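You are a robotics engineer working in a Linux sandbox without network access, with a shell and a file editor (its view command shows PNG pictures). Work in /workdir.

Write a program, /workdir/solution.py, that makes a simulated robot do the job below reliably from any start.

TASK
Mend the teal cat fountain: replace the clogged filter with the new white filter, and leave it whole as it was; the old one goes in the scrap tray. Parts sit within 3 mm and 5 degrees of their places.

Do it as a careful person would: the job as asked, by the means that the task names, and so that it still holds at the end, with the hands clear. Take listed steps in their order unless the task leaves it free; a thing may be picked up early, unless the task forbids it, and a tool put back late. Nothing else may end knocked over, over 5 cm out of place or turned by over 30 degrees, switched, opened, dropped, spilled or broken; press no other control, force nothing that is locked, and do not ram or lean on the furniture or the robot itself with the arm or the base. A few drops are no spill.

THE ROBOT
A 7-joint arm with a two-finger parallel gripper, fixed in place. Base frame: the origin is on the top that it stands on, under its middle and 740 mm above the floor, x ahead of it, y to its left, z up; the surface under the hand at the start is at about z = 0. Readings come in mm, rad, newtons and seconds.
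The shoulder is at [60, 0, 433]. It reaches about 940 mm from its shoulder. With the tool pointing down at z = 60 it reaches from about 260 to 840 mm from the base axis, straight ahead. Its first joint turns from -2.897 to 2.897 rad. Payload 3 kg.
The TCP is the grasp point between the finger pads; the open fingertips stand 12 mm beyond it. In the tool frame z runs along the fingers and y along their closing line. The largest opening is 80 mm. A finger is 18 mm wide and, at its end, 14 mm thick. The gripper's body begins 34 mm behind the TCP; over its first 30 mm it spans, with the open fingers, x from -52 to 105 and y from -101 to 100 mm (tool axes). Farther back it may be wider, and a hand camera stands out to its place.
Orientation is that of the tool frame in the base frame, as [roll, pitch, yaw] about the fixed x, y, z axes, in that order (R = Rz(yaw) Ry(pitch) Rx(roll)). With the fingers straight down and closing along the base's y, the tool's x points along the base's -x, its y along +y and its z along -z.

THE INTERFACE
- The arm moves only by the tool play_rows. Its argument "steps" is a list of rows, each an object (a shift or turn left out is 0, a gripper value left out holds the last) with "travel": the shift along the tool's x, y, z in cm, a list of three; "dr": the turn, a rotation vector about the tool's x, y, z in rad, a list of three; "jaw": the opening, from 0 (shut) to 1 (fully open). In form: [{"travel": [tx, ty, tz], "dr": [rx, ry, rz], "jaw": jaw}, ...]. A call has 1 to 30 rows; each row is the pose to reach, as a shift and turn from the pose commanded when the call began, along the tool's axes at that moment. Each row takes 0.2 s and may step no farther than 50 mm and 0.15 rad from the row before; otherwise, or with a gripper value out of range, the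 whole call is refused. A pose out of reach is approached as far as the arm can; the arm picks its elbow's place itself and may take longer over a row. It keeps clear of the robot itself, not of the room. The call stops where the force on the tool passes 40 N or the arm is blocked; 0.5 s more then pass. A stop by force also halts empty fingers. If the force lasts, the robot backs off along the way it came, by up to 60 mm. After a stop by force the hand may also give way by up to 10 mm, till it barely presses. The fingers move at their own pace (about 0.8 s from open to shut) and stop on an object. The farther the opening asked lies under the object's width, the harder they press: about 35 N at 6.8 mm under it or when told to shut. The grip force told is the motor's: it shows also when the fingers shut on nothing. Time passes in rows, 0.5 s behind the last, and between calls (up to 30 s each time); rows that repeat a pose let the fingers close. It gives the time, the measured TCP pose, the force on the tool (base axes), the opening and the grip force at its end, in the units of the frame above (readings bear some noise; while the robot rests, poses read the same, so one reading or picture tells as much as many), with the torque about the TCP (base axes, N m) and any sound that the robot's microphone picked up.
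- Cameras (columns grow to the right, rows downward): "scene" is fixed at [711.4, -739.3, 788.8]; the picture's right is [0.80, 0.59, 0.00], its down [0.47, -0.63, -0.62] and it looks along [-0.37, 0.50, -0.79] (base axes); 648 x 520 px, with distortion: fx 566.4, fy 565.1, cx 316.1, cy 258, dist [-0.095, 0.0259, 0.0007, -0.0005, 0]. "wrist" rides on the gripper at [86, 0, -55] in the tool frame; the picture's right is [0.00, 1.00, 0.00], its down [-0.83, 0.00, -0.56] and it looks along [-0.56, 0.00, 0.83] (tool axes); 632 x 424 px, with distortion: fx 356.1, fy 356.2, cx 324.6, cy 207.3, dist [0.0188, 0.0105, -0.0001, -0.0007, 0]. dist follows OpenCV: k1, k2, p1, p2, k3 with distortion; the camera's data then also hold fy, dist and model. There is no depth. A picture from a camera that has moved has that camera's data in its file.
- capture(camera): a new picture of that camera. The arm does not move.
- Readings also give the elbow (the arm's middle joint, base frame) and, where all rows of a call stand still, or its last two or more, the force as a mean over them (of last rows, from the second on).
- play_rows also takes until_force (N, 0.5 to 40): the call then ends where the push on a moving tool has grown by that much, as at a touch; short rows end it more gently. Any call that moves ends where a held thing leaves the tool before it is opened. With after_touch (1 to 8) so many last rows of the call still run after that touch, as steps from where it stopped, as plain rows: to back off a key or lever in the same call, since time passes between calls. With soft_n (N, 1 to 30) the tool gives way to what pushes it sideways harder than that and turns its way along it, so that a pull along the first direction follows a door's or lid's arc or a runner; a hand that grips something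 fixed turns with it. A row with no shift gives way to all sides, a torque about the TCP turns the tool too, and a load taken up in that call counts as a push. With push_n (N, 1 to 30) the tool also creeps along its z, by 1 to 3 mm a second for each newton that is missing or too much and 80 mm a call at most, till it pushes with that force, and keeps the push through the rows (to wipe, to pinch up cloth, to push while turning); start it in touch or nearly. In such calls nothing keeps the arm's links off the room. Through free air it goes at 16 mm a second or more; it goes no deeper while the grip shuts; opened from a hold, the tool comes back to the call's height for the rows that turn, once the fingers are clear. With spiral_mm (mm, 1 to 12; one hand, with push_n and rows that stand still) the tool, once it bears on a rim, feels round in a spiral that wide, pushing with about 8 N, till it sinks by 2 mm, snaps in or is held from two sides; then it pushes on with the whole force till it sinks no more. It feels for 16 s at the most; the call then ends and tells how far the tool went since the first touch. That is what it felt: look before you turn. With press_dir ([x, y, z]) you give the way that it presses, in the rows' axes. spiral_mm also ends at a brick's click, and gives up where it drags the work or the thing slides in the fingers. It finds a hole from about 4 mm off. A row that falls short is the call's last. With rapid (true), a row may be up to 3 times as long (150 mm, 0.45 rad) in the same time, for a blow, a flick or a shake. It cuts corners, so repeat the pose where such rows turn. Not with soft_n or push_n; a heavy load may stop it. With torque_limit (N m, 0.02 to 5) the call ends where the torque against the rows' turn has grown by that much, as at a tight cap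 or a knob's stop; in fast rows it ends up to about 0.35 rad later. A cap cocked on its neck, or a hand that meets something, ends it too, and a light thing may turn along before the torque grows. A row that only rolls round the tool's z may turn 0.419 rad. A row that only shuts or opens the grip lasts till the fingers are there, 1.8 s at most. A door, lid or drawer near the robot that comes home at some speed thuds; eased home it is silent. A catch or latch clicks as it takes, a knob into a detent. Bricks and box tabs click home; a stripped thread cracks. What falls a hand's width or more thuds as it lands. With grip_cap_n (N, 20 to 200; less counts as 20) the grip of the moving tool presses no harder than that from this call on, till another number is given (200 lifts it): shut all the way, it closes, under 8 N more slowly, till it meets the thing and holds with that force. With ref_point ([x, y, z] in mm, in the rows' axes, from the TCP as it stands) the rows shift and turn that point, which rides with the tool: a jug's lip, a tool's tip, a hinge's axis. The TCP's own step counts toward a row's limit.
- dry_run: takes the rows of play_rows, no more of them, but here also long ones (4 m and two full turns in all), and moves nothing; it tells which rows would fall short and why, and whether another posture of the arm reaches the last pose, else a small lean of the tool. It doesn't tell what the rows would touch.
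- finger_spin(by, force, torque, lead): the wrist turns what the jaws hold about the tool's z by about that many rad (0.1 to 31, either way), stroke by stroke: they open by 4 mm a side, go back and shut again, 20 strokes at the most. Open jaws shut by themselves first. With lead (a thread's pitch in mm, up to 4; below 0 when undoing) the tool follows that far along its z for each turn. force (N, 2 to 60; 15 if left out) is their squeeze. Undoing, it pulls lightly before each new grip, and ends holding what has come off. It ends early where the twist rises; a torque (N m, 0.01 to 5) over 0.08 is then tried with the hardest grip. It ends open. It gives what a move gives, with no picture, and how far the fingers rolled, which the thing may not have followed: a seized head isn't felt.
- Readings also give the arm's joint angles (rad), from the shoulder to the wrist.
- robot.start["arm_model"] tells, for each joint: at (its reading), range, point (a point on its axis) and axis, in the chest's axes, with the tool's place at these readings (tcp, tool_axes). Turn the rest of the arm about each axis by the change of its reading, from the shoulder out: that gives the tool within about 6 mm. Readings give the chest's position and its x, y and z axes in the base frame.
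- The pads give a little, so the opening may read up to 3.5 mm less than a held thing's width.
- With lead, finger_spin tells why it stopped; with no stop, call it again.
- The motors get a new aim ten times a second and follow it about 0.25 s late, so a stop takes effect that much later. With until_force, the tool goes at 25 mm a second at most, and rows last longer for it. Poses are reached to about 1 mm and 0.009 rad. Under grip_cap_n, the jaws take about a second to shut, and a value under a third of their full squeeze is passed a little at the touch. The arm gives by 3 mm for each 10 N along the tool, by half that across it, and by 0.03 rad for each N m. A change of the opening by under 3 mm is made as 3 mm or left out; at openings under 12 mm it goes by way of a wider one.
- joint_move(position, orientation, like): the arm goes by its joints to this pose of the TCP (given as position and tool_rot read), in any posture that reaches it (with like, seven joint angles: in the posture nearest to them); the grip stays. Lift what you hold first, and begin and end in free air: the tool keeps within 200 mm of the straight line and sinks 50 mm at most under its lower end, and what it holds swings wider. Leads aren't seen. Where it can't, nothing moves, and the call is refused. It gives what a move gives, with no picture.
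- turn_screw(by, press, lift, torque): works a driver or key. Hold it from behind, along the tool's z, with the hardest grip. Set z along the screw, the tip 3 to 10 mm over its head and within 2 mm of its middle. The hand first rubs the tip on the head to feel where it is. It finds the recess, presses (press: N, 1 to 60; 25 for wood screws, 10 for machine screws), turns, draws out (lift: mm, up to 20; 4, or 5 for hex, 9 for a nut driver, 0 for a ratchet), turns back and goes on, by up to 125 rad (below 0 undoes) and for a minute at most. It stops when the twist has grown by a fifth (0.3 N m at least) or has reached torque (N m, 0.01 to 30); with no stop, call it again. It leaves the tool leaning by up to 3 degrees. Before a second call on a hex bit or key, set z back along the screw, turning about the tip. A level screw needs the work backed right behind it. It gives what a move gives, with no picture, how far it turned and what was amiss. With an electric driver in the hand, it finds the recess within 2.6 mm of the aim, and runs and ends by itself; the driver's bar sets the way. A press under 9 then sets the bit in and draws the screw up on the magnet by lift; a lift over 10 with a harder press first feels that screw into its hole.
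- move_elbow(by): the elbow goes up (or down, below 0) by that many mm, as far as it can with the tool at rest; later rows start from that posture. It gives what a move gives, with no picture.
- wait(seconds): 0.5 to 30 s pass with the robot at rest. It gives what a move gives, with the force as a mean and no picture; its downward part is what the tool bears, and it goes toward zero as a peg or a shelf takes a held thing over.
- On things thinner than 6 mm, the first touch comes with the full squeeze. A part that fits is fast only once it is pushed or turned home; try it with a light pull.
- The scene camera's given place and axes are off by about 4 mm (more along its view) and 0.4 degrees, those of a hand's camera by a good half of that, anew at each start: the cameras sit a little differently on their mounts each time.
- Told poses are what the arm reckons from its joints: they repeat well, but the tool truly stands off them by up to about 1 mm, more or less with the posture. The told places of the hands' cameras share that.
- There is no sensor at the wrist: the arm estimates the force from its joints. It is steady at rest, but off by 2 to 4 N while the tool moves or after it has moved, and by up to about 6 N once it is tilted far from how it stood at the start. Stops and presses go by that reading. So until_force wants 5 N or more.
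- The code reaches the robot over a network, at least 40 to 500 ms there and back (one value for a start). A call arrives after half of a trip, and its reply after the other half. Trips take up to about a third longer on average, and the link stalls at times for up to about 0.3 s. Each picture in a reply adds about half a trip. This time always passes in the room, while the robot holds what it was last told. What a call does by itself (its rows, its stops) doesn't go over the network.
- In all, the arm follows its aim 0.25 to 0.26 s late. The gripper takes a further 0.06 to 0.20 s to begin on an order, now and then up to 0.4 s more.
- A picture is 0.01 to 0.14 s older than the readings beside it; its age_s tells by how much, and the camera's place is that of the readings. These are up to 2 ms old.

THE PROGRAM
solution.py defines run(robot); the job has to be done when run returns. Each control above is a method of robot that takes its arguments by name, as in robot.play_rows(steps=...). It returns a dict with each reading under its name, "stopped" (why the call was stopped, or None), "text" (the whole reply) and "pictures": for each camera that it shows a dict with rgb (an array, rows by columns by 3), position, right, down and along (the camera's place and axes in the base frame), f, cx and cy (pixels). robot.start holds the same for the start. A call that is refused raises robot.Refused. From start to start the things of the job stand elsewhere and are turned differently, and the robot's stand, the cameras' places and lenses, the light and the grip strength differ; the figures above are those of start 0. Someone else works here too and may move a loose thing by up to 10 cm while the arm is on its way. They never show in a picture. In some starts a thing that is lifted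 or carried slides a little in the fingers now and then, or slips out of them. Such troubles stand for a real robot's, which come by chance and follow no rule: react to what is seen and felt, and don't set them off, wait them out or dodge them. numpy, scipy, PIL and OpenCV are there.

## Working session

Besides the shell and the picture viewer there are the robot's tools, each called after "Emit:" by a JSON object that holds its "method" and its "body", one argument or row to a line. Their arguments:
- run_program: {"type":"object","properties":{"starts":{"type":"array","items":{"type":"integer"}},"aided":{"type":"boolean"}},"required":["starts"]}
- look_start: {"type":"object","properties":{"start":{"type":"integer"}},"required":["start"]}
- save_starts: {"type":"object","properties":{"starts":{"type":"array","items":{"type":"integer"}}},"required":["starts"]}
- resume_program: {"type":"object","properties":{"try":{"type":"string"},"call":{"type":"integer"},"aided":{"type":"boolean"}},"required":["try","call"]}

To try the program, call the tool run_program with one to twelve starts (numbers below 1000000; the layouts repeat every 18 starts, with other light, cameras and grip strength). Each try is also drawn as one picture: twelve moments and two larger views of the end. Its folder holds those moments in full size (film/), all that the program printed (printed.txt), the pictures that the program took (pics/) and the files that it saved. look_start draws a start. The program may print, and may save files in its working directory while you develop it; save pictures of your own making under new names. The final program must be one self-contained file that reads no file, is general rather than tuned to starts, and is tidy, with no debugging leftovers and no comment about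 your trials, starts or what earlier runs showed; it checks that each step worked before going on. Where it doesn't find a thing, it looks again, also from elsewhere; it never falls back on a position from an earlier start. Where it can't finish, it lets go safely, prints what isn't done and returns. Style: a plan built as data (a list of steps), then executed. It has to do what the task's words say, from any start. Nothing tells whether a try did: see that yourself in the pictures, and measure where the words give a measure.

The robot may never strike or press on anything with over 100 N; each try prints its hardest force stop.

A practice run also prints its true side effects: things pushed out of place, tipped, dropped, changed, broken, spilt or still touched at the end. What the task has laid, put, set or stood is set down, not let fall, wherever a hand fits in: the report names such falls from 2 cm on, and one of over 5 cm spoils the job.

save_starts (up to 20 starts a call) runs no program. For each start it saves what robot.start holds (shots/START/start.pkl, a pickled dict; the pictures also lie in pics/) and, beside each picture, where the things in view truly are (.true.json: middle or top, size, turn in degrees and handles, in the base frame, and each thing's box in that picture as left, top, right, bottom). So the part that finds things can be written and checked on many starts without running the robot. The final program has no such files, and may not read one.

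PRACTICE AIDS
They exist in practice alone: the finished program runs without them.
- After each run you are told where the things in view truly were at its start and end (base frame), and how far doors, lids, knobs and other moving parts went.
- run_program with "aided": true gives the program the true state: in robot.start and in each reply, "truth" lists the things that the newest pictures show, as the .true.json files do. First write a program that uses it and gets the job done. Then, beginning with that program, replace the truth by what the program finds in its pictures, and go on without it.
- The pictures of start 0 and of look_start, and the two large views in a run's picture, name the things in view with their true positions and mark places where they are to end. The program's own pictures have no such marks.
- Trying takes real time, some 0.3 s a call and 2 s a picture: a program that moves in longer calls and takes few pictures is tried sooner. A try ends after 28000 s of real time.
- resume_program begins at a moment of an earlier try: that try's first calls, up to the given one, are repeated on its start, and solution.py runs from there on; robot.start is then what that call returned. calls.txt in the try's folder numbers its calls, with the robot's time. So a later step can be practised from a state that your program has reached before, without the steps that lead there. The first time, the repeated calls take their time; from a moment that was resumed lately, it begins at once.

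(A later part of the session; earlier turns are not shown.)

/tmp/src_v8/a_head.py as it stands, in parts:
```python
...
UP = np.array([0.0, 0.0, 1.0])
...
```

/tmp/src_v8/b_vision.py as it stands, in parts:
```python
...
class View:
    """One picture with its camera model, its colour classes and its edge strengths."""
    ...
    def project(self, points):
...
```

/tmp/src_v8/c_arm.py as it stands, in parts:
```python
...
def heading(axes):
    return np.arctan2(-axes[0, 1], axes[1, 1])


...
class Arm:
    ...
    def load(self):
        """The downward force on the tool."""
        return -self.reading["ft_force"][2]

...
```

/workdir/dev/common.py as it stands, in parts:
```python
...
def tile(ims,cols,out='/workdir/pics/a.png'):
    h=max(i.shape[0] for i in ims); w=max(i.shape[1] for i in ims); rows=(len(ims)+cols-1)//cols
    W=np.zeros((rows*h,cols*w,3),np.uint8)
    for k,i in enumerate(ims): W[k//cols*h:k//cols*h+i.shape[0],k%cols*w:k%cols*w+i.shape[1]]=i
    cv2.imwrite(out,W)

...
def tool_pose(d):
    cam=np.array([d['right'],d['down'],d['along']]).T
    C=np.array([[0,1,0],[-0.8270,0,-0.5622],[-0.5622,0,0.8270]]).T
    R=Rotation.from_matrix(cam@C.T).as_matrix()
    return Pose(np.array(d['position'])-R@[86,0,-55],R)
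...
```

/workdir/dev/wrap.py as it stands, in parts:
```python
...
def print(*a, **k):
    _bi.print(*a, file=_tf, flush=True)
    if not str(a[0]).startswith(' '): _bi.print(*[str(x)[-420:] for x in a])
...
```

Emit:
{"method": "run_program", "body": {
  "starts": [1008,1009,1010,1011,1012,1013,1014,1015,1016,1017,1018,1019]
}}

```text
start 1008: the program ran to its end; ended at 347 s after 148 calls; force stops 0; side effects: none; picture: runs/072_start1008/film.png
truly, at the start (base frame, mm): cat fountain basin middle [299.0, -180.0, 32.0], turned -76.0 degrees; white filter middle [458.0, -277.0, 16.0], turned -38.0 degrees; drinking dish middle [299.0, -180.0, 85.0], turned -76.0 degrees; pump cover middle [299.0, -180.0, 27.0], turned -76.0 degrees; fountain spout middle [299.0, -180.0, 109.0], turned -76.0 degrees; scrap top [623.0, -351.0, 4.0], turned 102.0 degrees; scrap tray middle [623.0, -351.0, 11.0], turned 102.0 degrees; leaflet middle [508.0, 45.0, 133.0], turned -35.0 degrees
truly, at the end (base frame, mm): cat fountain basin middle [298.0, -179.0, 32.0], turned -76.0 degrees; drinking dish middle [298.0, -178.0, 85.0], turned -76.0 degrees; pump cover middle [298.0, -179.0, 27.0], turned -76.0 degrees; riser pipe middle [298.0, -179.0, 78.0], turned -77.0 degrees; fountain spout middle [298.0, -179.0, 109.0], turned -75.0 degrees; clogged filter middle [621.0, -350.0, 20.0], turned -60.0 degrees; scrap top [623.0, -351.0, 4.0], turned 102.0 degrees; leaflet middle [508.0, 45.0, 133.0], turned -35.0 degrees; scrap tray middle [623.0, -351.0, 11.0], turned 102.0 degrees
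The fountain is whole with the white filter in it; the clogged one is in the scrap tray.

start 1009: the program ran to its end; ended at 348 s after 149 calls; force stops 0; side effects: none; picture: runs/072_start1009/film.png
truly, at the start (base frame, mm): cat fountain basin middle [319.0, 564.0, 32.0], turned 38.0 degrees; white filter middle [563.0, 569.0, 16.0], turned 119.0 degrees; drinking dish middle [319.0, 564.0, 85.0], turned 38.0 degrees; pump cover middle [319.0, 564.0, 27.0], turned 38.0 degrees; fountain spout middle [319.0, 564.0, 109.0], turned 38.0 degrees; scrap top [434.0, 712.0, 4.0], turned 40.0 degrees
truly, at the end (base frame, mm): cat fountain basin middle [318.0, 564.0, 32.0], turned 38.0 degrees; drinking dish middle [319.0, 564.0, 85.0], turned 38.0 degrees; pump cover middle [318.0, 564.0, 27.0], turned 38.0 degrees; fountain spout middle [318.0, 564.0, 109.0], turned 37.0 degrees; clogged filter middle [426.0, 697.0, 20.0], turned 38.0 degrees; scrap top [434.0, 712.0, 4.0], turned 40.0 degrees; leaflet middle [76.0, 626.0, 133.0], turned 45.0 degrees; scrap tray middle [434.0, 712.0, 11.0], turned 40.0 degrees
The fountain is whole with the white filter in it; the clogged one is in the scrap tray.

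start 1010: the program ran to its end; ended at 2458 s after 366 calls; force stops 0; side effects: cf cover on the floor; picture: runs/072_start1010/film.png
truly, at the start (base frame, mm): cat fountain basin middle [274.0, 327.0, 32.0], turned 65.0 degrees; white filter middle [426.0, 481.0, 16.0], turned -31.0 degrees; drinking dish middle [275.0, 327.0, 85.0], turned 65.0 degrees; pump cover middle [274.0, 327.0, 27.0], turned 65.0 degrees; fountain spout middle [274.0, 327.0, 109.0], turned 65.0 degrees; scrap top [331.0, 603.0, 4.0], turned 111.0 degrees; leaflet middle [130.0, 705.0, 133.0], turned 50.0 degrees; soap dish middle [-318.0, 290.0, 12.0], turned 33.0 degrees
truly, at the end (base frame, mm): cat fountain basin middle [274.0, 327.0, 32.0], turned 65.0 degrees; white filter middle [426.0, 481.0, 16.0], turned -31.0 degrees; drinking dish middle [552.0, 492.0, 10.0], turned 49.0 degrees; riser pipe middle [72.0, 373.0, 31.0], turned 126.0 degrees; fountain spout middle [504.0, 348.0, 12.0], turned 65.0 degrees; clogged filter middle [274.0, 327.0, 23.0], turned 65.0 degrees; scrap top [331.0, 603.0, 4.0], turned 111.0 degrees
While trying to take off the riser pipe: the riser pipe slipped out of the fingers.
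While trying to take off the riser pipe: the riser pipe could not be stood up.
While trying to take off the pump cover: the pump cover slipped out of the fingers.
While trying to take off the pump cover: the pump cover does not stay put.
While trying to take off the pump cover: the pump cover does not stay put.
While trying to take off the pump cover: the pump cover does not stay put.
While trying to take off the pump cover: the fingers missed the pump cover.
While trying to take off the pump cover: the fingers missed the pump cover.
While trying to take off the pump cover: the fingers missed the pump cover.
Not done: take off the pump cover; put the clogged filter in the scrap tray; fit the white filter; fit the pump cover; fit the riser pipe; fit the dish; fit the spout; take the hand clear.

start 1011: the program ran to its end; ended at 374 s after 171 calls; force stops 0; side effects: none; picture: runs/072_start1011/film.png
truly, at the start (base frame, mm): cat fountain basin middle [143.0, 520.0, 32.0], turned -81.0 degrees; white filter middle [163.0, 297.0, 16.0], turned 177.0 degrees; drinking dish middle [143.0, 520.0, 85.0], turned -81.0 degrees; pump cover middle [143.0, 520.0, 27.0], turned -81.0 degrees; fountain spout middle [143.0, 520.0, 109.0], turned -81.0 degrees; scrap top [361.0, 256.0, 4.0], turned -60.0 degrees
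truly, at the end (base frame, mm): cat fountain basin middle [143.0, 520.0, 32.0], turned -81.0 degrees; drinking dish middle [143.0, 520.0, 85.0], turned -71.0 degrees; pump cover middle [143.0, 520.0, 27.0], turned -79.0 degrees; fountain spout middle [143.0, 520.0, 109.0], turned -81.0 degrees; clogged filter middle [360.0, 254.0, 20.0], turned -89.0 degrees; scrap top [361.0, 256.0, 4.0], turned -60.0 degrees; leaflet middle [490.0, 572.0, 133.0], turned -101.0 degrees; scrap tray middle [361.0, 256.0, 11.0], turned -60.0 degrees
While trying to take off the dish: the dish slipped out of the fingers.
The fountain is whole with the white filter in it; the clogged one is in the scrap tray.

start 1012: the program ran to its end; ended at 352 s after 160 calls; force stops 0; side effects: none; picture: runs/072_start1012/film.png
truly, at the start (base frame, mm): cat fountain basin middle [237.0, 351.0, 32.0], turned 45.0 degrees; white filter middle [355.0, 477.0, 16.0], turned 14.0 degrees; drinking dish middle [237.0, 351.0, 85.0], turned 45.0 degrees; pump cover middle [237.0, 351.0, 27.0], turned 45.0 degrees; fountain spout middle [237.0, 351.0, 109.0], turned 45.0 degrees; scrap top [483.0, 594.0, 4.0], turned 26.0 degrees
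truly, at the end (base frame, mm): cat fountain basin middle [237.0, 351.0, 32.0], turned 45.0 degrees; drinking dish middle [237.0, 350.0, 85.0], turned 39.0 degrees; pump cover middle [237.0, 351.0, 27.0], turned 44.0 degrees; fountain spout middle [237.0, 351.0, 109.0], turned 42.0 degrees; clogged filter middle [485.0, 593.0, 20.0], turned 60.0 degrees; scrap top [483.0, 594.0, 4.0], turned 26.0 degrees; leaflet middle [61.0, 505.0, 133.0], turned 48.0 degrees; scrap tray middle [483.0, 594.0, 11.0], turned 26.0 degrees
While trying to take off the dish: the dish slipped out of the fingers.
The fountain is whole with the white filter in it; the clogged one is in the scrap tray.

start 1013: the program ran to its end; ended at 321 s after 151 calls; force stops 0; side effects: none; picture: runs/072_start1013/film.png
truly, at the start (base frame, mm): cat fountain basin middle [423.0, 129.0, 32.0], turned -3.0 degrees; white filter middle [631.0, 78.0, 16.0], turned -102.0 degrees; drinking dish middle [423.0, 129.0, 85.0], turned -3.0 degrees; pump cover middle [423.0, 129.0, 27.0], turned -3.0 degrees; fountain spout middle [423.0, 129.0, 109.0], turned -3.0 degrees; scrap top [776.0, 119.0, 4.0], turned 26.0 degrees; leaflet middle [426.0, 373.0, 133.0], turned 2.0 degrees; scrap tray middle [776.0, 119.0, 11.0], turned 26.0 degrees
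truly, at the end (base frame, mm): cat fountain basin middle [423.0, 129.0, 32.0], turned -3.0 degrees; drinking dish middle [423.0, 129.0, 85.0], turned -10.0 degrees; pump cover middle [423.0, 129.0, 27.0], turned -3.0 degrees; fountain spout middle [423.0, 129.0, 109.0], turned -6.0 degrees; clogged filter middle [775.0, 121.0, 20.0], turned -60.0 degrees; scrap top [776.0, 119.0, 4.0], turned 26.0 degrees; leaflet middle [426.0, 373.0, 133.0], turned 2.0 degrees; scrap tray middle [776.0, 119.0, 11.0], turned 26.0 degrees
The fountain is whole with the white filter in it; the clogged one is in the scrap tray.

start 1014: the program ran to its end; ended at 394 s after 163 calls; force stops 0; side effects: none; picture: runs/072_start1014/film.png
truly, at the start (base frame, mm): cat fountain basin middle [285.0, 325.0, 32.0], turned 42.0 degrees; white filter middle [545.0, 631.0, 16.0], turned -123.0 degrees; drinking dish middle [285.0, 325.0, 85.0], turned 42.0 degrees; pump cover middle [285.0, 325.0, 27.0], turned 42.0 degrees; fountain spout middle [285.0, 325.0, 109.0], turned 42.0 degrees; scrap top [408.0, 720.0, 4.0], turned 62.0 degrees; leaflet middle [80.0, 559.0, 133.0], turned 29.0 degrees; soap dish middle [-283.0, 255.0, 12.0], turned 33.0 degrees
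truly, at the end (base frame, mm): cat fountain basin middle [285.0, 325.0, 32.0], turned 42.0 degrees; drinking dish middle [284.0, 325.0, 85.0], turned 42.0 degrees; pump cover middle [285.0, 325.0, 27.0], turned 42.0 degrees; fountain spout middle [285.0, 325.0, 109.0], turned 43.0 degrees; clogged filter middle [406.0, 698.0, 20.0], turned 101.0 degrees; scrap top [408.0, 720.0, 4.0], turned 62.0 degrees; leaflet middle [80.0, 559.0, 133.0], turned 29.0 degrees
The fountain is whole with the white filter in it; the clogged one is in the scrap tray.

start 1015: the program ran to its end; ended at 374 s after 167 calls; force stops 0; side effects: none; picture: runs/072_start1015/film.png
truly, at the start (base frame, mm): cat fountain basin middle [204.0, 650.0, 32.0], turned -132.0 degrees; white filter middle [258.0, 168.0, 16.0], turned -96.0 degrees; drinking dish middle [204.0, 650.0, 85.0], turned -132.0 degrees; pump cover middle [204.0, 650.0, 27.0], turned -132.0 degrees; fountain spout middle [204.0, 650.0, 109.0], turned -132.0 degrees; scrap top [234.0, 422.0, 4.0], turned -162.0 degrees; scrap tray middle [234.0, 422.0, 11.0], turned -162.0 degrees; leaflet middle [481.0, 567.0, 133.0], turned -92.0 degrees
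truly, at the end (base frame, mm): cat fountain basin middle [204.0, 650.0, 32.0], turned -132.0 degrees; drinking dish middle [205.0, 650.0, 85.0], turned -133.0 degrees; pump cover middle [204.0, 650.0, 27.0], turned -132.0 degrees; fountain spout middle [204.0, 650.0, 109.0], turned -133.0 degrees; clogged filter middle [236.0, 420.0, 20.0], turned -132.0 degrees; scrap top [234.0, 422.0, 4.0], turned -162.0 degrees; leaflet middle [481.0, 567.0, 133.0], turned -92.0 degrees; scrap tray middle [234.0, 422.0, 11.0], turned -162.0 degrees
The fountain is whole with the white filter in it; the clogged one is in the scrap tray.

start 1016: the program ran to its end; ended at 521 s after 196 calls; force stops 0; side effects: none; picture: runs/072_start1016/film.png
truly, at the start (base frame, mm): cat fountain basin middle [435.0, 39.0, 32.0], turned 36.0 degrees; white filter middle [747.0, 24.0, 16.0], turned 153.0 degrees; drinking dish middle [435.0, 39.0, 85.0], turned 36.0 degrees; pump cover middle [435.0, 39.0, 27.0], turned 36.0 degrees; riser pipe middle [435.0, 39.0, 78.0], turned 36.0 degrees; fountain spout middle [435.0, 39.0, 109.0], turned 36.0 degrees; scrap top [861.0, 110.0, 4.0], turned -4.0 degrees; leaflet middle [510.0, 307.0, 133.0], turned -3.0 degrees
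truly, at the end (base frame, mm): cat fountain basin middle [434.0, 38.0, 32.0], turned 36.0 degrees; drinking dish middle [433.0, 38.0, 85.0], turned 36.0 degrees; pump cover middle [434.0, 38.0, 27.0], turned 131.0 degrees; fountain spout middle [434.0, 38.0, 109.0], turned 38.0 degrees; clogged filter middle [841.0, 109.0, 20.0], turned -159.0 degrees; scrap top [861.0, 110.0, 4.0], turned -4.0 degrees; leaflet middle [510.0, 307.0, 133.0], turned -3.0 degrees
While trying to fit the pump cover: the pump cover slipped out of the fingers.
The fountain is whole with the white filter in it; the clogged one is in the scrap tray.

start 1017: the program ran to its end; ended at 339 s after 147 calls; force stops 0; side effects: none; picture: runs/072_start1017/film.png
truly, at the start (base frame, mm): cat fountain basin middle [352.0, -1.0, 32.0], turned 31.0 degrees; white filter middle [558.0, 174.0, 16.0], turned 23.0 degrees; drinking dish middle [352.0, -1.0, 85.0], turned 31.0 degrees; pump cover middle [352.0, -1.0, 27.0], turned 31.0 degrees; fountain spout middle [352.0, -1.0, 109.0], turned 31.0 degrees; scrap top [575.0, 25.0, 4.0], turned 120.0 degrees; leaflet middle [509.0, 336.0, 133.0], turned 1.0 degrees
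truly, at the end (base frame, mm): cat fountain basin middle [351.0, 0.0, 32.0], turned 31.0 degrees; drinking dish middle [351.0, -1.0, 85.0], turned 31.0 degrees; pump cover middle [351.0, 0.0, 27.0], turned 31.0 degrees; riser pipe middle [351.0, 0.0, 78.0], turned 31.0 degrees; fountain spout middle [351.0, 0.0, 109.0], turned 31.0 degrees; clogged filter middle [576.0, 26.0, 20.0], turned 31.0 degrees; scrap top [575.0, 25.0, 4.0], turned 120.0 degrees; scrap tray middle [575.0, 25.0, 11.0], turned 120.0 degrees; leaflet middle [509.0, 336.0, 133.0], turned 1.0 degrees
The fountain is whole with the white filter in it; the clogged one is in the scrap tray.

start 1018: the program ran to its end; ended at 420 s after 171 calls; force stops 2, the hardest at 40 N; side effects: none; picture: runs/072_start1018/film.png
truly, at the start (base frame, mm): cat fountain basin middle [266.0, 347.0, 32.0], turned -4.0 degrees; white filter middle [355.0, 635.0, 16.0], turned -43.0 degrees; drinking dish middle [266.0, 347.0, 85.0], turned -4.0 degrees; pump cover middle [266.0, 347.0, 27.0], turned -4.0 degrees; fountain spout middle [266.0, 347.0, 109.0], turned -4.0 degrees; scrap top [197.0, 765.0, 4.0], turned 26.0 degrees; leaflet middle [-72.0, 536.0, 133.0], turned 42.0 degrees
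truly, at the end (base frame, mm): cat fountain basin middle [268.0, 345.0, 32.0], turned -4.0 degrees; drinking dish middle [268.0, 344.0, 85.0], turned -3.0 degrees; pump cover middle [268.0, 345.0, 27.0], turned -4.0 degrees; fountain spout middle [268.0, 345.0, 109.0], turned -3.0 degrees; clogged filter middle [202.0, 745.0, 20.0], turned 75.0 degrees; scrap top [197.0, 765.0, 4.0], turned 26.0 degrees; leaflet middle [-72.0, 536.0, 133.0], turned 42.0 degrees
While trying to fit the white filter: the white filter did not go home.
While trying to fit the white filter: the white filter did not go home.
The fountain is whole with the white filter in it; the clogged one is in the scrap tray.

start 1019: the program ran to its end; ended at 349 s after 151 calls; force stops 0; side effects: none; picture: runs/072_start1019/film.png
truly, at the start (base frame, mm): cat fountain basin middle [296.0, 450.0, 32.0], turned 75.0 degrees; white filter middle [444.0, 622.0, 16.0], turned -108.0 degrees; drinking dish middle [296.0, 450.0, 85.0], turned 75.0 degrees; pump cover middle [296.0, 450.0, 27.0], turned 75.0 degrees; fountain spout middle [296.0, 450.0, 109.0], turned 75.0 degrees; scrap top [265.0, 788.0, 4.0], turned 69.0 degrees; leaflet middle [-6.0, 596.0, 133.0], turned 49.0 degrees; soap dish middle [-318.0, 361.0, 12.0], turned 33.0 degrees
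truly, at the end (base frame, mm): cat fountain basin middle [295.0, 450.0, 32.0], turned 75.0 degrees; drinking dish middle [296.0, 449.0, 85.0], turned 75.0 degrees; pump cover middle [295.0, 450.0, 27.0], turned 75.0 degrees; fountain spout middle [295.0, 450.0, 109.0], turned 75.0 degrees; clogged filter middle [264.0, 766.0, 20.0], turned 120.0 degrees; scrap top [265.0, 788.0, 4.0], turned 69.0 degrees; leaflet middle [-6.0, 596.0, 133.0], turned 49.0 degrees; scrap tray middle [265.0, 788.0, 11.0], turned 69.0 degrees
The fountain is whole with the white filter in it; the clogged one is in the scrap tray.
```

```bash
cd /workdir; cp solution.py /tmp/solution_072.py; ls -l --time-style=full-iso runs/072_start10{09,10,11,18}/film.png | cut -c30-; sed -n 36,112p runs/072_start1010/calls.txt | cut -c1-170
```

```text
948 1970-01-01 00:00:00.000000000 +0000 runs/072_start1009/film.png
430 1970-01-01 00:00:00.000000000 +0000 runs/072_start1010/film.png
014 1970-01-01 00:00:00.000000000 +0000 runs/072_start1011/film.png
562 1970-01-01 00:00:00.000000000 +0000 runs/072_start1018/film.png
36 93.8 s capture
37 97.4 s play_rows
38 98.8 s play_rows
39 100.4 s play_rows
40 103.7 s play_rows
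41 105.4 s play_rows
42 107.1 s play_rows
43 108.9 s play_rows
44 109.2 s capture
45 144.5 s play_rows
46 147.4 s play_rows
47 147.8 s capture
48 151.1 s play_rows
49 152.5 s play_rows
50 153.9 s play_rows
51 157.1 s play_rows
52 158.9 s play_rows
53 166.7 s play_rows
54 171.9 s play_rows
55 173.9 s play_rows
56 174.3 s capture
57 178.1 s play_rows
58 179.5 s play_rows
59 180.9 s play_rows
60 186.1 s play_rows
61 188.3 s play_rows
62 188.7 s capture
63 211.8 s play_rows
64 212.1 s capture
65 214.6 s play_rows
66 214.9 s capture
67 217.9 s play_rows
68 218.2 s capture
69 221.7 s play_rows
70 223.1 s play_rows
71 224.6 s play_rows
72 227.8 s play_rows
73 229.6 s play_rows
74 236.4 s play_rows
75 236.8 s capture
76 240.7 s play_rows
77 242.1 s play_rows
78 243.4 s play_rows
79 248.7 s play_rows
80 253.7 s play_rows
81 254.0 s capture
82 277.0 s play_rows
83 280.4 s play_rows
84 280.8 s capture
85 283.0 s play_rows
86 283.4 s capture
87 286.8 s play_rows
88 288.4 s play_rows
89 289.8 s play_rows
90 293.0 s play_rows
91 294.9 s play_rows
92 302.6 s play_rows
93 304.0 s play_rows
94 304.3 s capture
95 308.3 s play_rows
96 309.7 s play_rows
97 311.1 s play_rows
98 316.3 s play_rows
99 318.0 s play_rows
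100 318.4 s capture
101 338.0 s play_rows
102 338.4 s capture
103 341.8 s play_rows
104 342.1 s capture
105 345.5 s play_rows
106 346.9 s play_rows
107 348.3 s play_rows
108 351.5 s play_rows
109 353.3 s play_rows
110 359.1 s play_rows
111 359.3 s capture
112 363.1 s play_rows
```

View /workdir/runs/072_start1010/film.png

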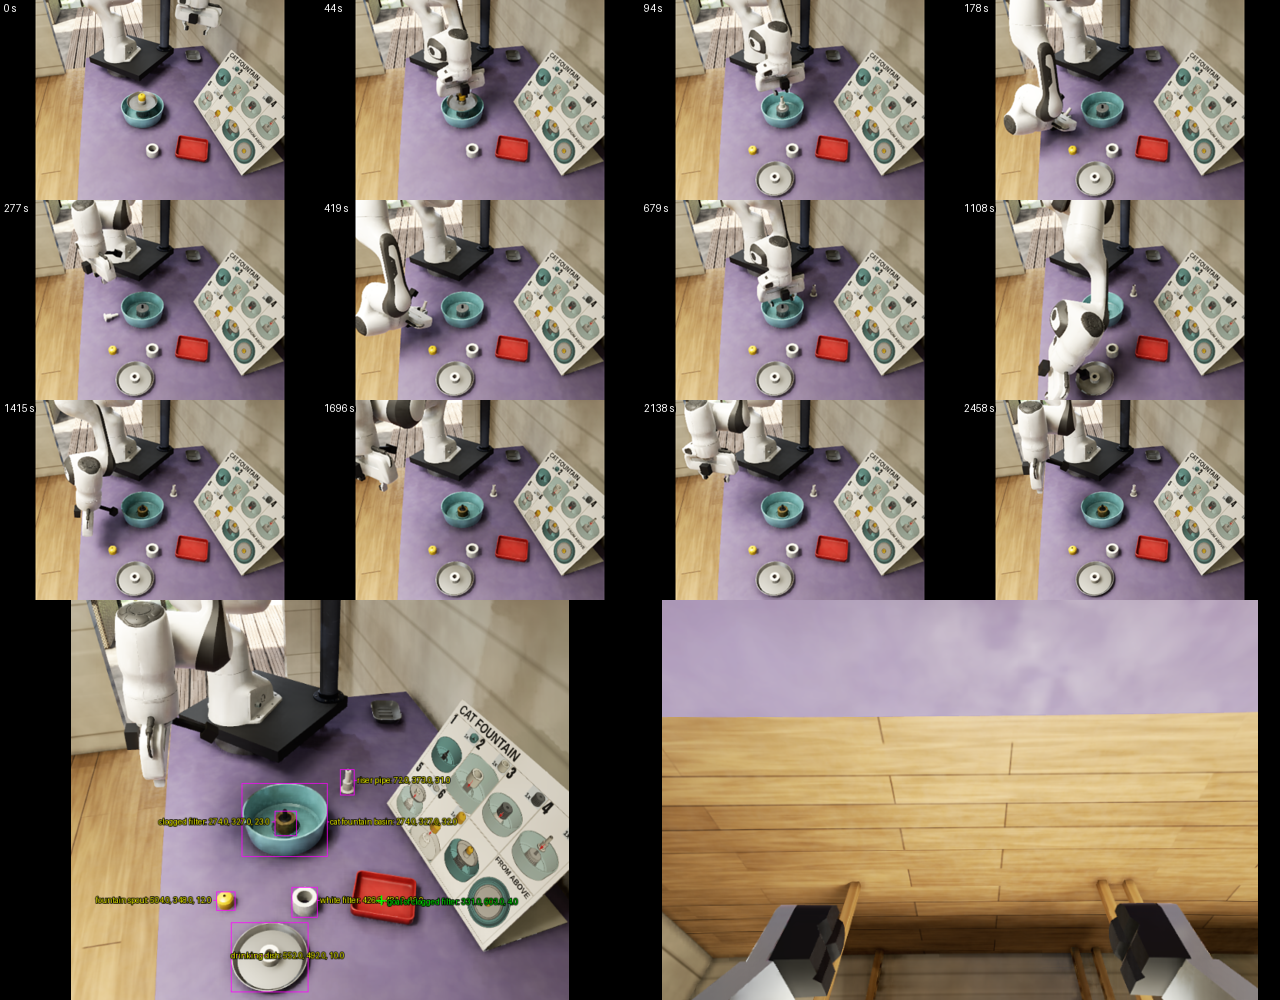

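```bash
cd /workdir; export PYTHONPATH=$PYTHONPATH:dev OMP_NUM_THREADS=1; cat > /tmp/a.py <<'E'
from common import *
for run,lo,hi in (('072_start1010',40,260),('072_start1018',80,150)):
  T={int(l.split()[0]):l.split()[1] for l in open(f'/workdir/runs/{run}/calls.txt') if l[0].isdigit()}
  for f in sorted(glob.glob(f'/workdir/runs/{run}/pics/*_wrist.json')):
    n=int(f.split('/')[-1][:3])
    if lo<=n<=hi:
        d=json.load(open(f)); p=tool_pose(d); print(run[-4:],n,p.position.round(0),'z-axis',p.axes[:,2].round(2), 'yaw %.2f'%heading(p.axes))
E
python /tmp/a.py; awk '$2>640 && $2<760' runs/072_start1010/calls.txt | tr '\n' ';'
```

```text
1010 41 [553. 491.  40.] z-axis [ 0. -0. -1.] yaw 0.74
1010 46 [552. 492.  74.] z-axis [ 0. -0. -1.] yaw 0.74
1010 49 [275. 327. 140.] z-axis [ 0.  0. -1.] yaw 1.00
1010 59 [275. 326. 230.] z-axis [ 0. -0. -1.] yaw 0.99
1010 63 [332. 319.  92.] z-axis [-0.28  0.08 -0.96] yaw 2.87
1010 74 [390. 204.  48.] z-axis [-0.84  0.01 -0.54] yaw -0.01
1010 82 [380. 203. 229.] z-axis [-0.  0. -1.] yaw -0.73
1010 85 [400. 198.  67.] z-axis [-0.21  0.04 -0.98] yaw 0.27
1010 87 [397. 196.  67.] z-axis [-0.15  0.06 -0.99] yaw 0.24
1010 89 [397. 196.  69.] z-axis [-0.14  0.06 -0.99] yaw 0.24
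1010 98 [400. 204.  54.] z-axis [-0.89  0.02 -0.46] yaw -0.02
1010 105 [387. 206. 229.] z-axis [-0.  0. -1.] yaw 1.86
1010 109 [380. 212.  65.] z-axis [-0.04  0.02 -1.  ] yaw -0.48
1010 111 [380. 213.  66.] z-axis [-0.04  0.02 -1.  ] yaw -0.48
1010 120 [396. 204.  52.] z-axis [-0.84 -0.05 -0.54] yaw 0.05
1010 127 [386. 203. 229.] z-axis [ 0.    0.01 -1.  ] yaw 0.55
1010 130 [372. 195.  73.] z-axis [-0.01  0.1  -1.  ] yaw 0.07
1010 132 [386. 197.  68.] z-axis [-0.24  0.08 -0.97] yaw 0.07
1010 140 [398. 203.  54.] z-axis [-0.88 -0.06 -0.46] yaw 0.07
1010 146 [385. 202. 230.] z-axis [-0. -0. -1.] yaw -0.74
1010 150 [382. 191.  73.] z-axis [-0.06  0.08 -1.  ] yaw 0.52
1010 152 [383. 191.  73.] z-axis [-0.07  0.07 -0.99] yaw 0.50
1010 161 [404. 204.  54.] z-axis [-0.89  0.02 -0.45] yaw -0.02
1010 167 [389. 204. 230.] z-axis [ 0.  0. -1.] yaw 1.85
1010 171 [385. 197.  67.] z-axis [-0.22  0.08 -0.97] yaw 0.08
1010 173 [387. 197.  68.] z-axis [-0.23  0.08 -0.97] yaw 0.08
1010 180 [399. 206.  53.] z-axis [-0.88  0.16 -0.45] yaw -0.18
1010 187 [384. 207. 229.] z-axis [ 0.  0. -1.] yaw 0.57
1010 190 [390. 198.  68.] z-axis [-0.21  0.05 -0.98] yaw 0.21
1010 192 [391. 199.  70.] z-axis [-0.21  0.05 -0.98] yaw 0.20
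1010 199 [398. 205.  54.] z-axis [-0.87  0.06 -0.49] yaw -0.06
1010 206 [385. 206. 229.] z-axis [ 0. -0. -1.] yaw -0.74
1010 209 [380. 195.  72.] z-axis [-0.05  0.08 -1.  ] yaw 0.38
1010 211 [382. 193.  73.] z-axis [-0.07  0.08 -0.99] yaw 0.36
1010 219 [403. 205.  55.] z-axis [-0.88  0.15 -0.45] yaw -0.17
1010 226 [389. 208. 230.] z-axis [-0.  0. -1.] yaw 1.86
1010 229 [416. 200.  93.] z-axis [ 0. -0. -1.] yaw 2.83
1010 237 [ 73. 372.  68.] z-axis [ 0.  0. -1.] yaw 0.49
1010 241 [ 73. 372.  93.] z-axis [ 0.  0. -1.] yaw 0.48
1010 244 [275. 327.  86.] z-axis [-0. -0. -1.] yaw 1.00
1010 253 [449. 258. 230.] z-axis [ 0.  0. -1.] yaw 0.59
1010 257 [508. 226.  83.] z-axis [ 0.07 -0.07 -1.  ] yaw -0.78
1010 259 [556. 300.  87.] z-axis [ 0.22 -0.2  -0.96] yaw -0.75
1018 81 [ 73. 396.  79.] z-axis [ 0.  0. -1.] yaw 0.26
1018 83 [268. 349.  86.] z-axis [-0. -0. -1.] yaw 1.04
1018 93 [191. 755.  94.] z-axis [-0.14  0.14 -0.98] yaw 2.36
1018 99 [207. 740.  84.] z-axis [-0.14  0.14 -0.98] yaw 2.36
1018 101 [351. 641.  77.] z-axis [-0.  0. -1.] yaw 1.83
1018 110 [267. 349. 115.] z-axis [-0.  0. -1.] yaw 1.83
1018 123 [267. 349. 115.] z-axis [-0.   -0.01 -1.  ] yaw 1.84
1018 134 [268. 346. 118.] z-axis [-0.  0. -1.] yaw 1.83
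1018 140 [269. 346.  95.] z-axis [-0.    0.01 -1.  ] yaw 1.83
1018 144 [ 73. 395.  79.] z-axis [-0.  0. -1.] yaw 0.26
190 644.6 s play_rows;191 644.9 s capture;192 648.3 s play_rows;193 650.0 s play_rows;194 651.4 s play_rows;195 654.6 s play_rows;196 656.4 s play_rows;197 661.8 s play_rows;198 666.2 s play_rows;199 666.5 s capture;200 670.3 s play_rows;201 672.0 s play_rows;202 673.5 s play_rows;203 673.8 s capture;204 678.9 s play_rows;205 679.2 s capture;206 682.8 s play_rows;207 684.3 s play_rows;208 686.4 s play_rows;209 689.6 s play_rows;210 691.4 s play_rows;211 696.1 s play_rows;212 701.5 s play_rows;213 702.7 s play_rows;214 703.0 s capture;215 738.3 s play_rows;216 739.8 s play_rows;217 740.1 s capture;
```

```bash
cd /workdir; export PYTHONPATH=$PYTHONPATH:dev OMP_NUM_THREADS=1; ls runs/072_start1008/film | tail -4; cat > /tmp/a.py <<'E'
from common import *
B={1008:(298,-179),1009:(318,564),1011:(143,520),1012:(237,351),1013:(423,129),1014:(285,325),1015:(204,650),1016:(434,38),1017:(351,0),1018:(268,345),1019:(295,450)}
ims=[]
for s,c in B.items():
    F=sorted(glob.glob(f'/workdir/runs/072_start{s}/pics/*_wrist.json')); c=np.array([*c,0.])
    def pv(f):
        d=json.load(open(f)); d['rgb']=cv2.imread(f[:-5]+'.png')[:,:,::-1]; return View(d),tool_pose(d)
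    over=[f for f in F if np.linalg.norm((tool_pose(json.load(open(f))).position-c)[:2])<8 and 80<tool_pose(json.load(open(f))).position[2]<100]
    # pictures at this height over the axis: cover, clogged filter, fitted white filter, fitted cover
    for f,z,r in ((over[-2],22,120),(F[-1],70,150)):
        v,p=pv(f); u=v.project(c+UP*z).astype(int)
        im=cv2.copyMakeBorder(v.rgb[:,:,::-1],200,200,200,200,0)[u[1]+200-r:u[1]+200+r,u[0]+200-r:u[0]+200+r]
        im=cv2.resize(im,(200,200),interpolation=cv2.INTER_AREA); cv2.putText(im,str(s),(3,14),0,0.5,(0,255,255),1); ims.append(im)
tile(ims,6)
E
python /tmp/a.py
```

```text
08_207s.png
09_246s.png
10_311s.png
11_347s.png
```

View /workdir/pics/a.png

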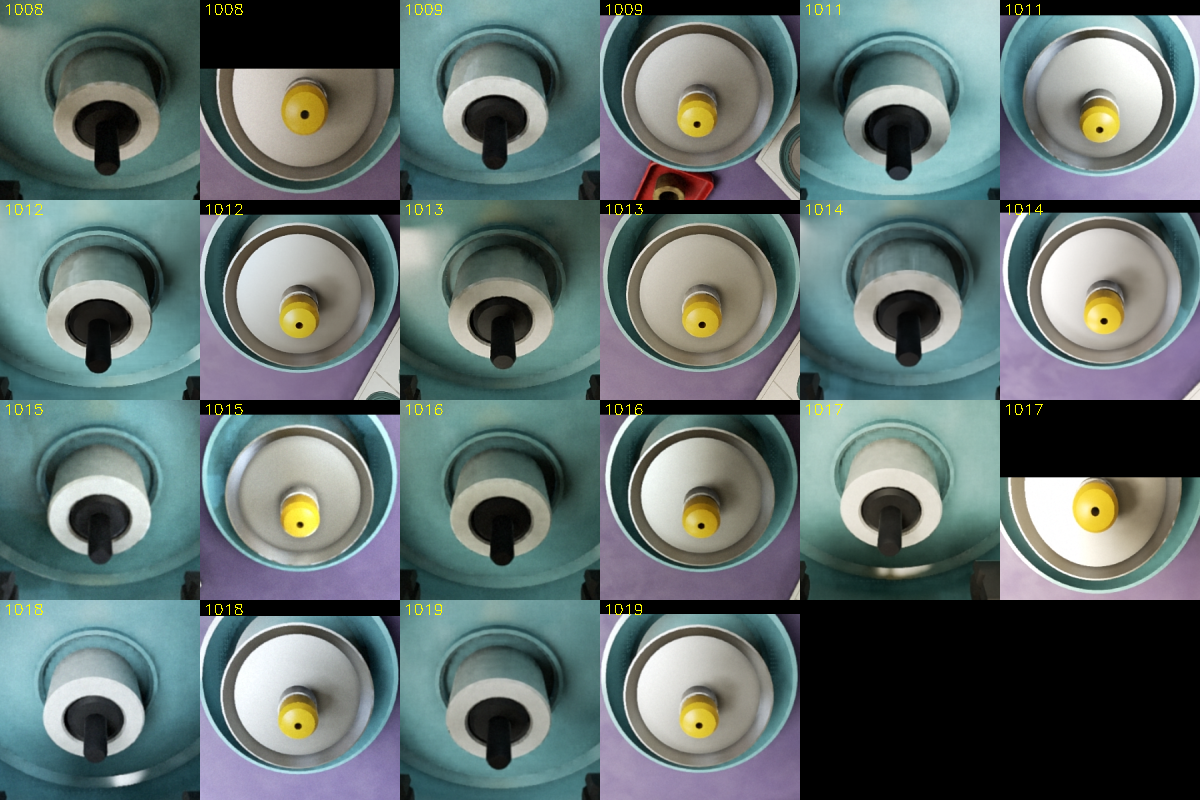

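View /workdir/runs/072_start1018/film.png

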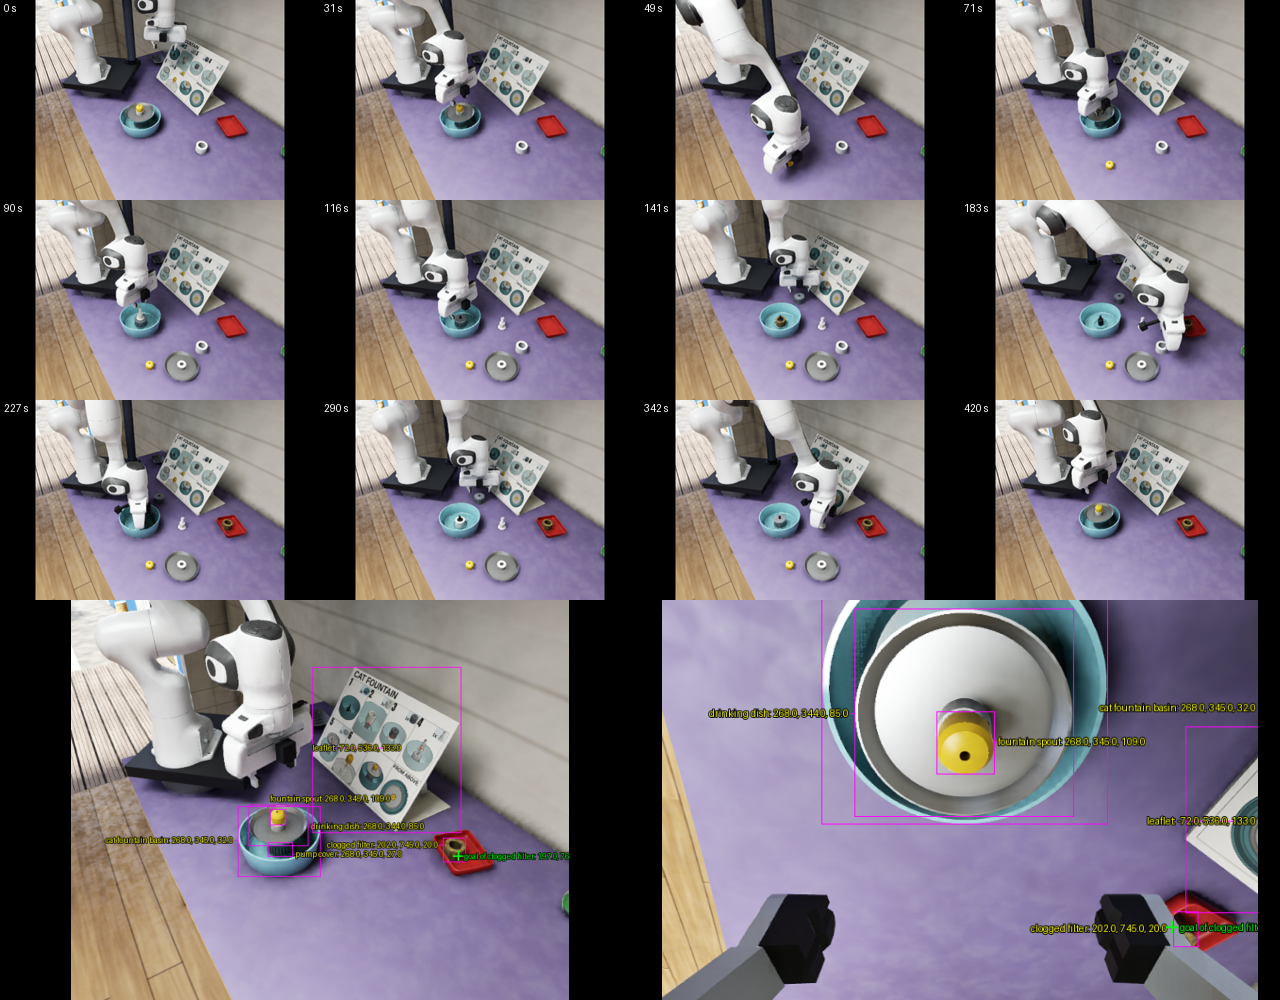

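```bash
cd /workdir; cmp solution.py runs/072_start1018/solution.py && echo same; grep -nE "open\(|pickle|truth|trace|debug|TODO|sleep|import os" solution.py; grep -n "print(" solution.py
```

```text
same
1625:            print(f"While trying to {step.words}: {trouble}.")
1636:        print("Not done: " + "; ".join(step.words for step in left) + ".")
1638:        print("The fountain is whole with the white filter in it; the clogged one is in the scrap tray.")
```

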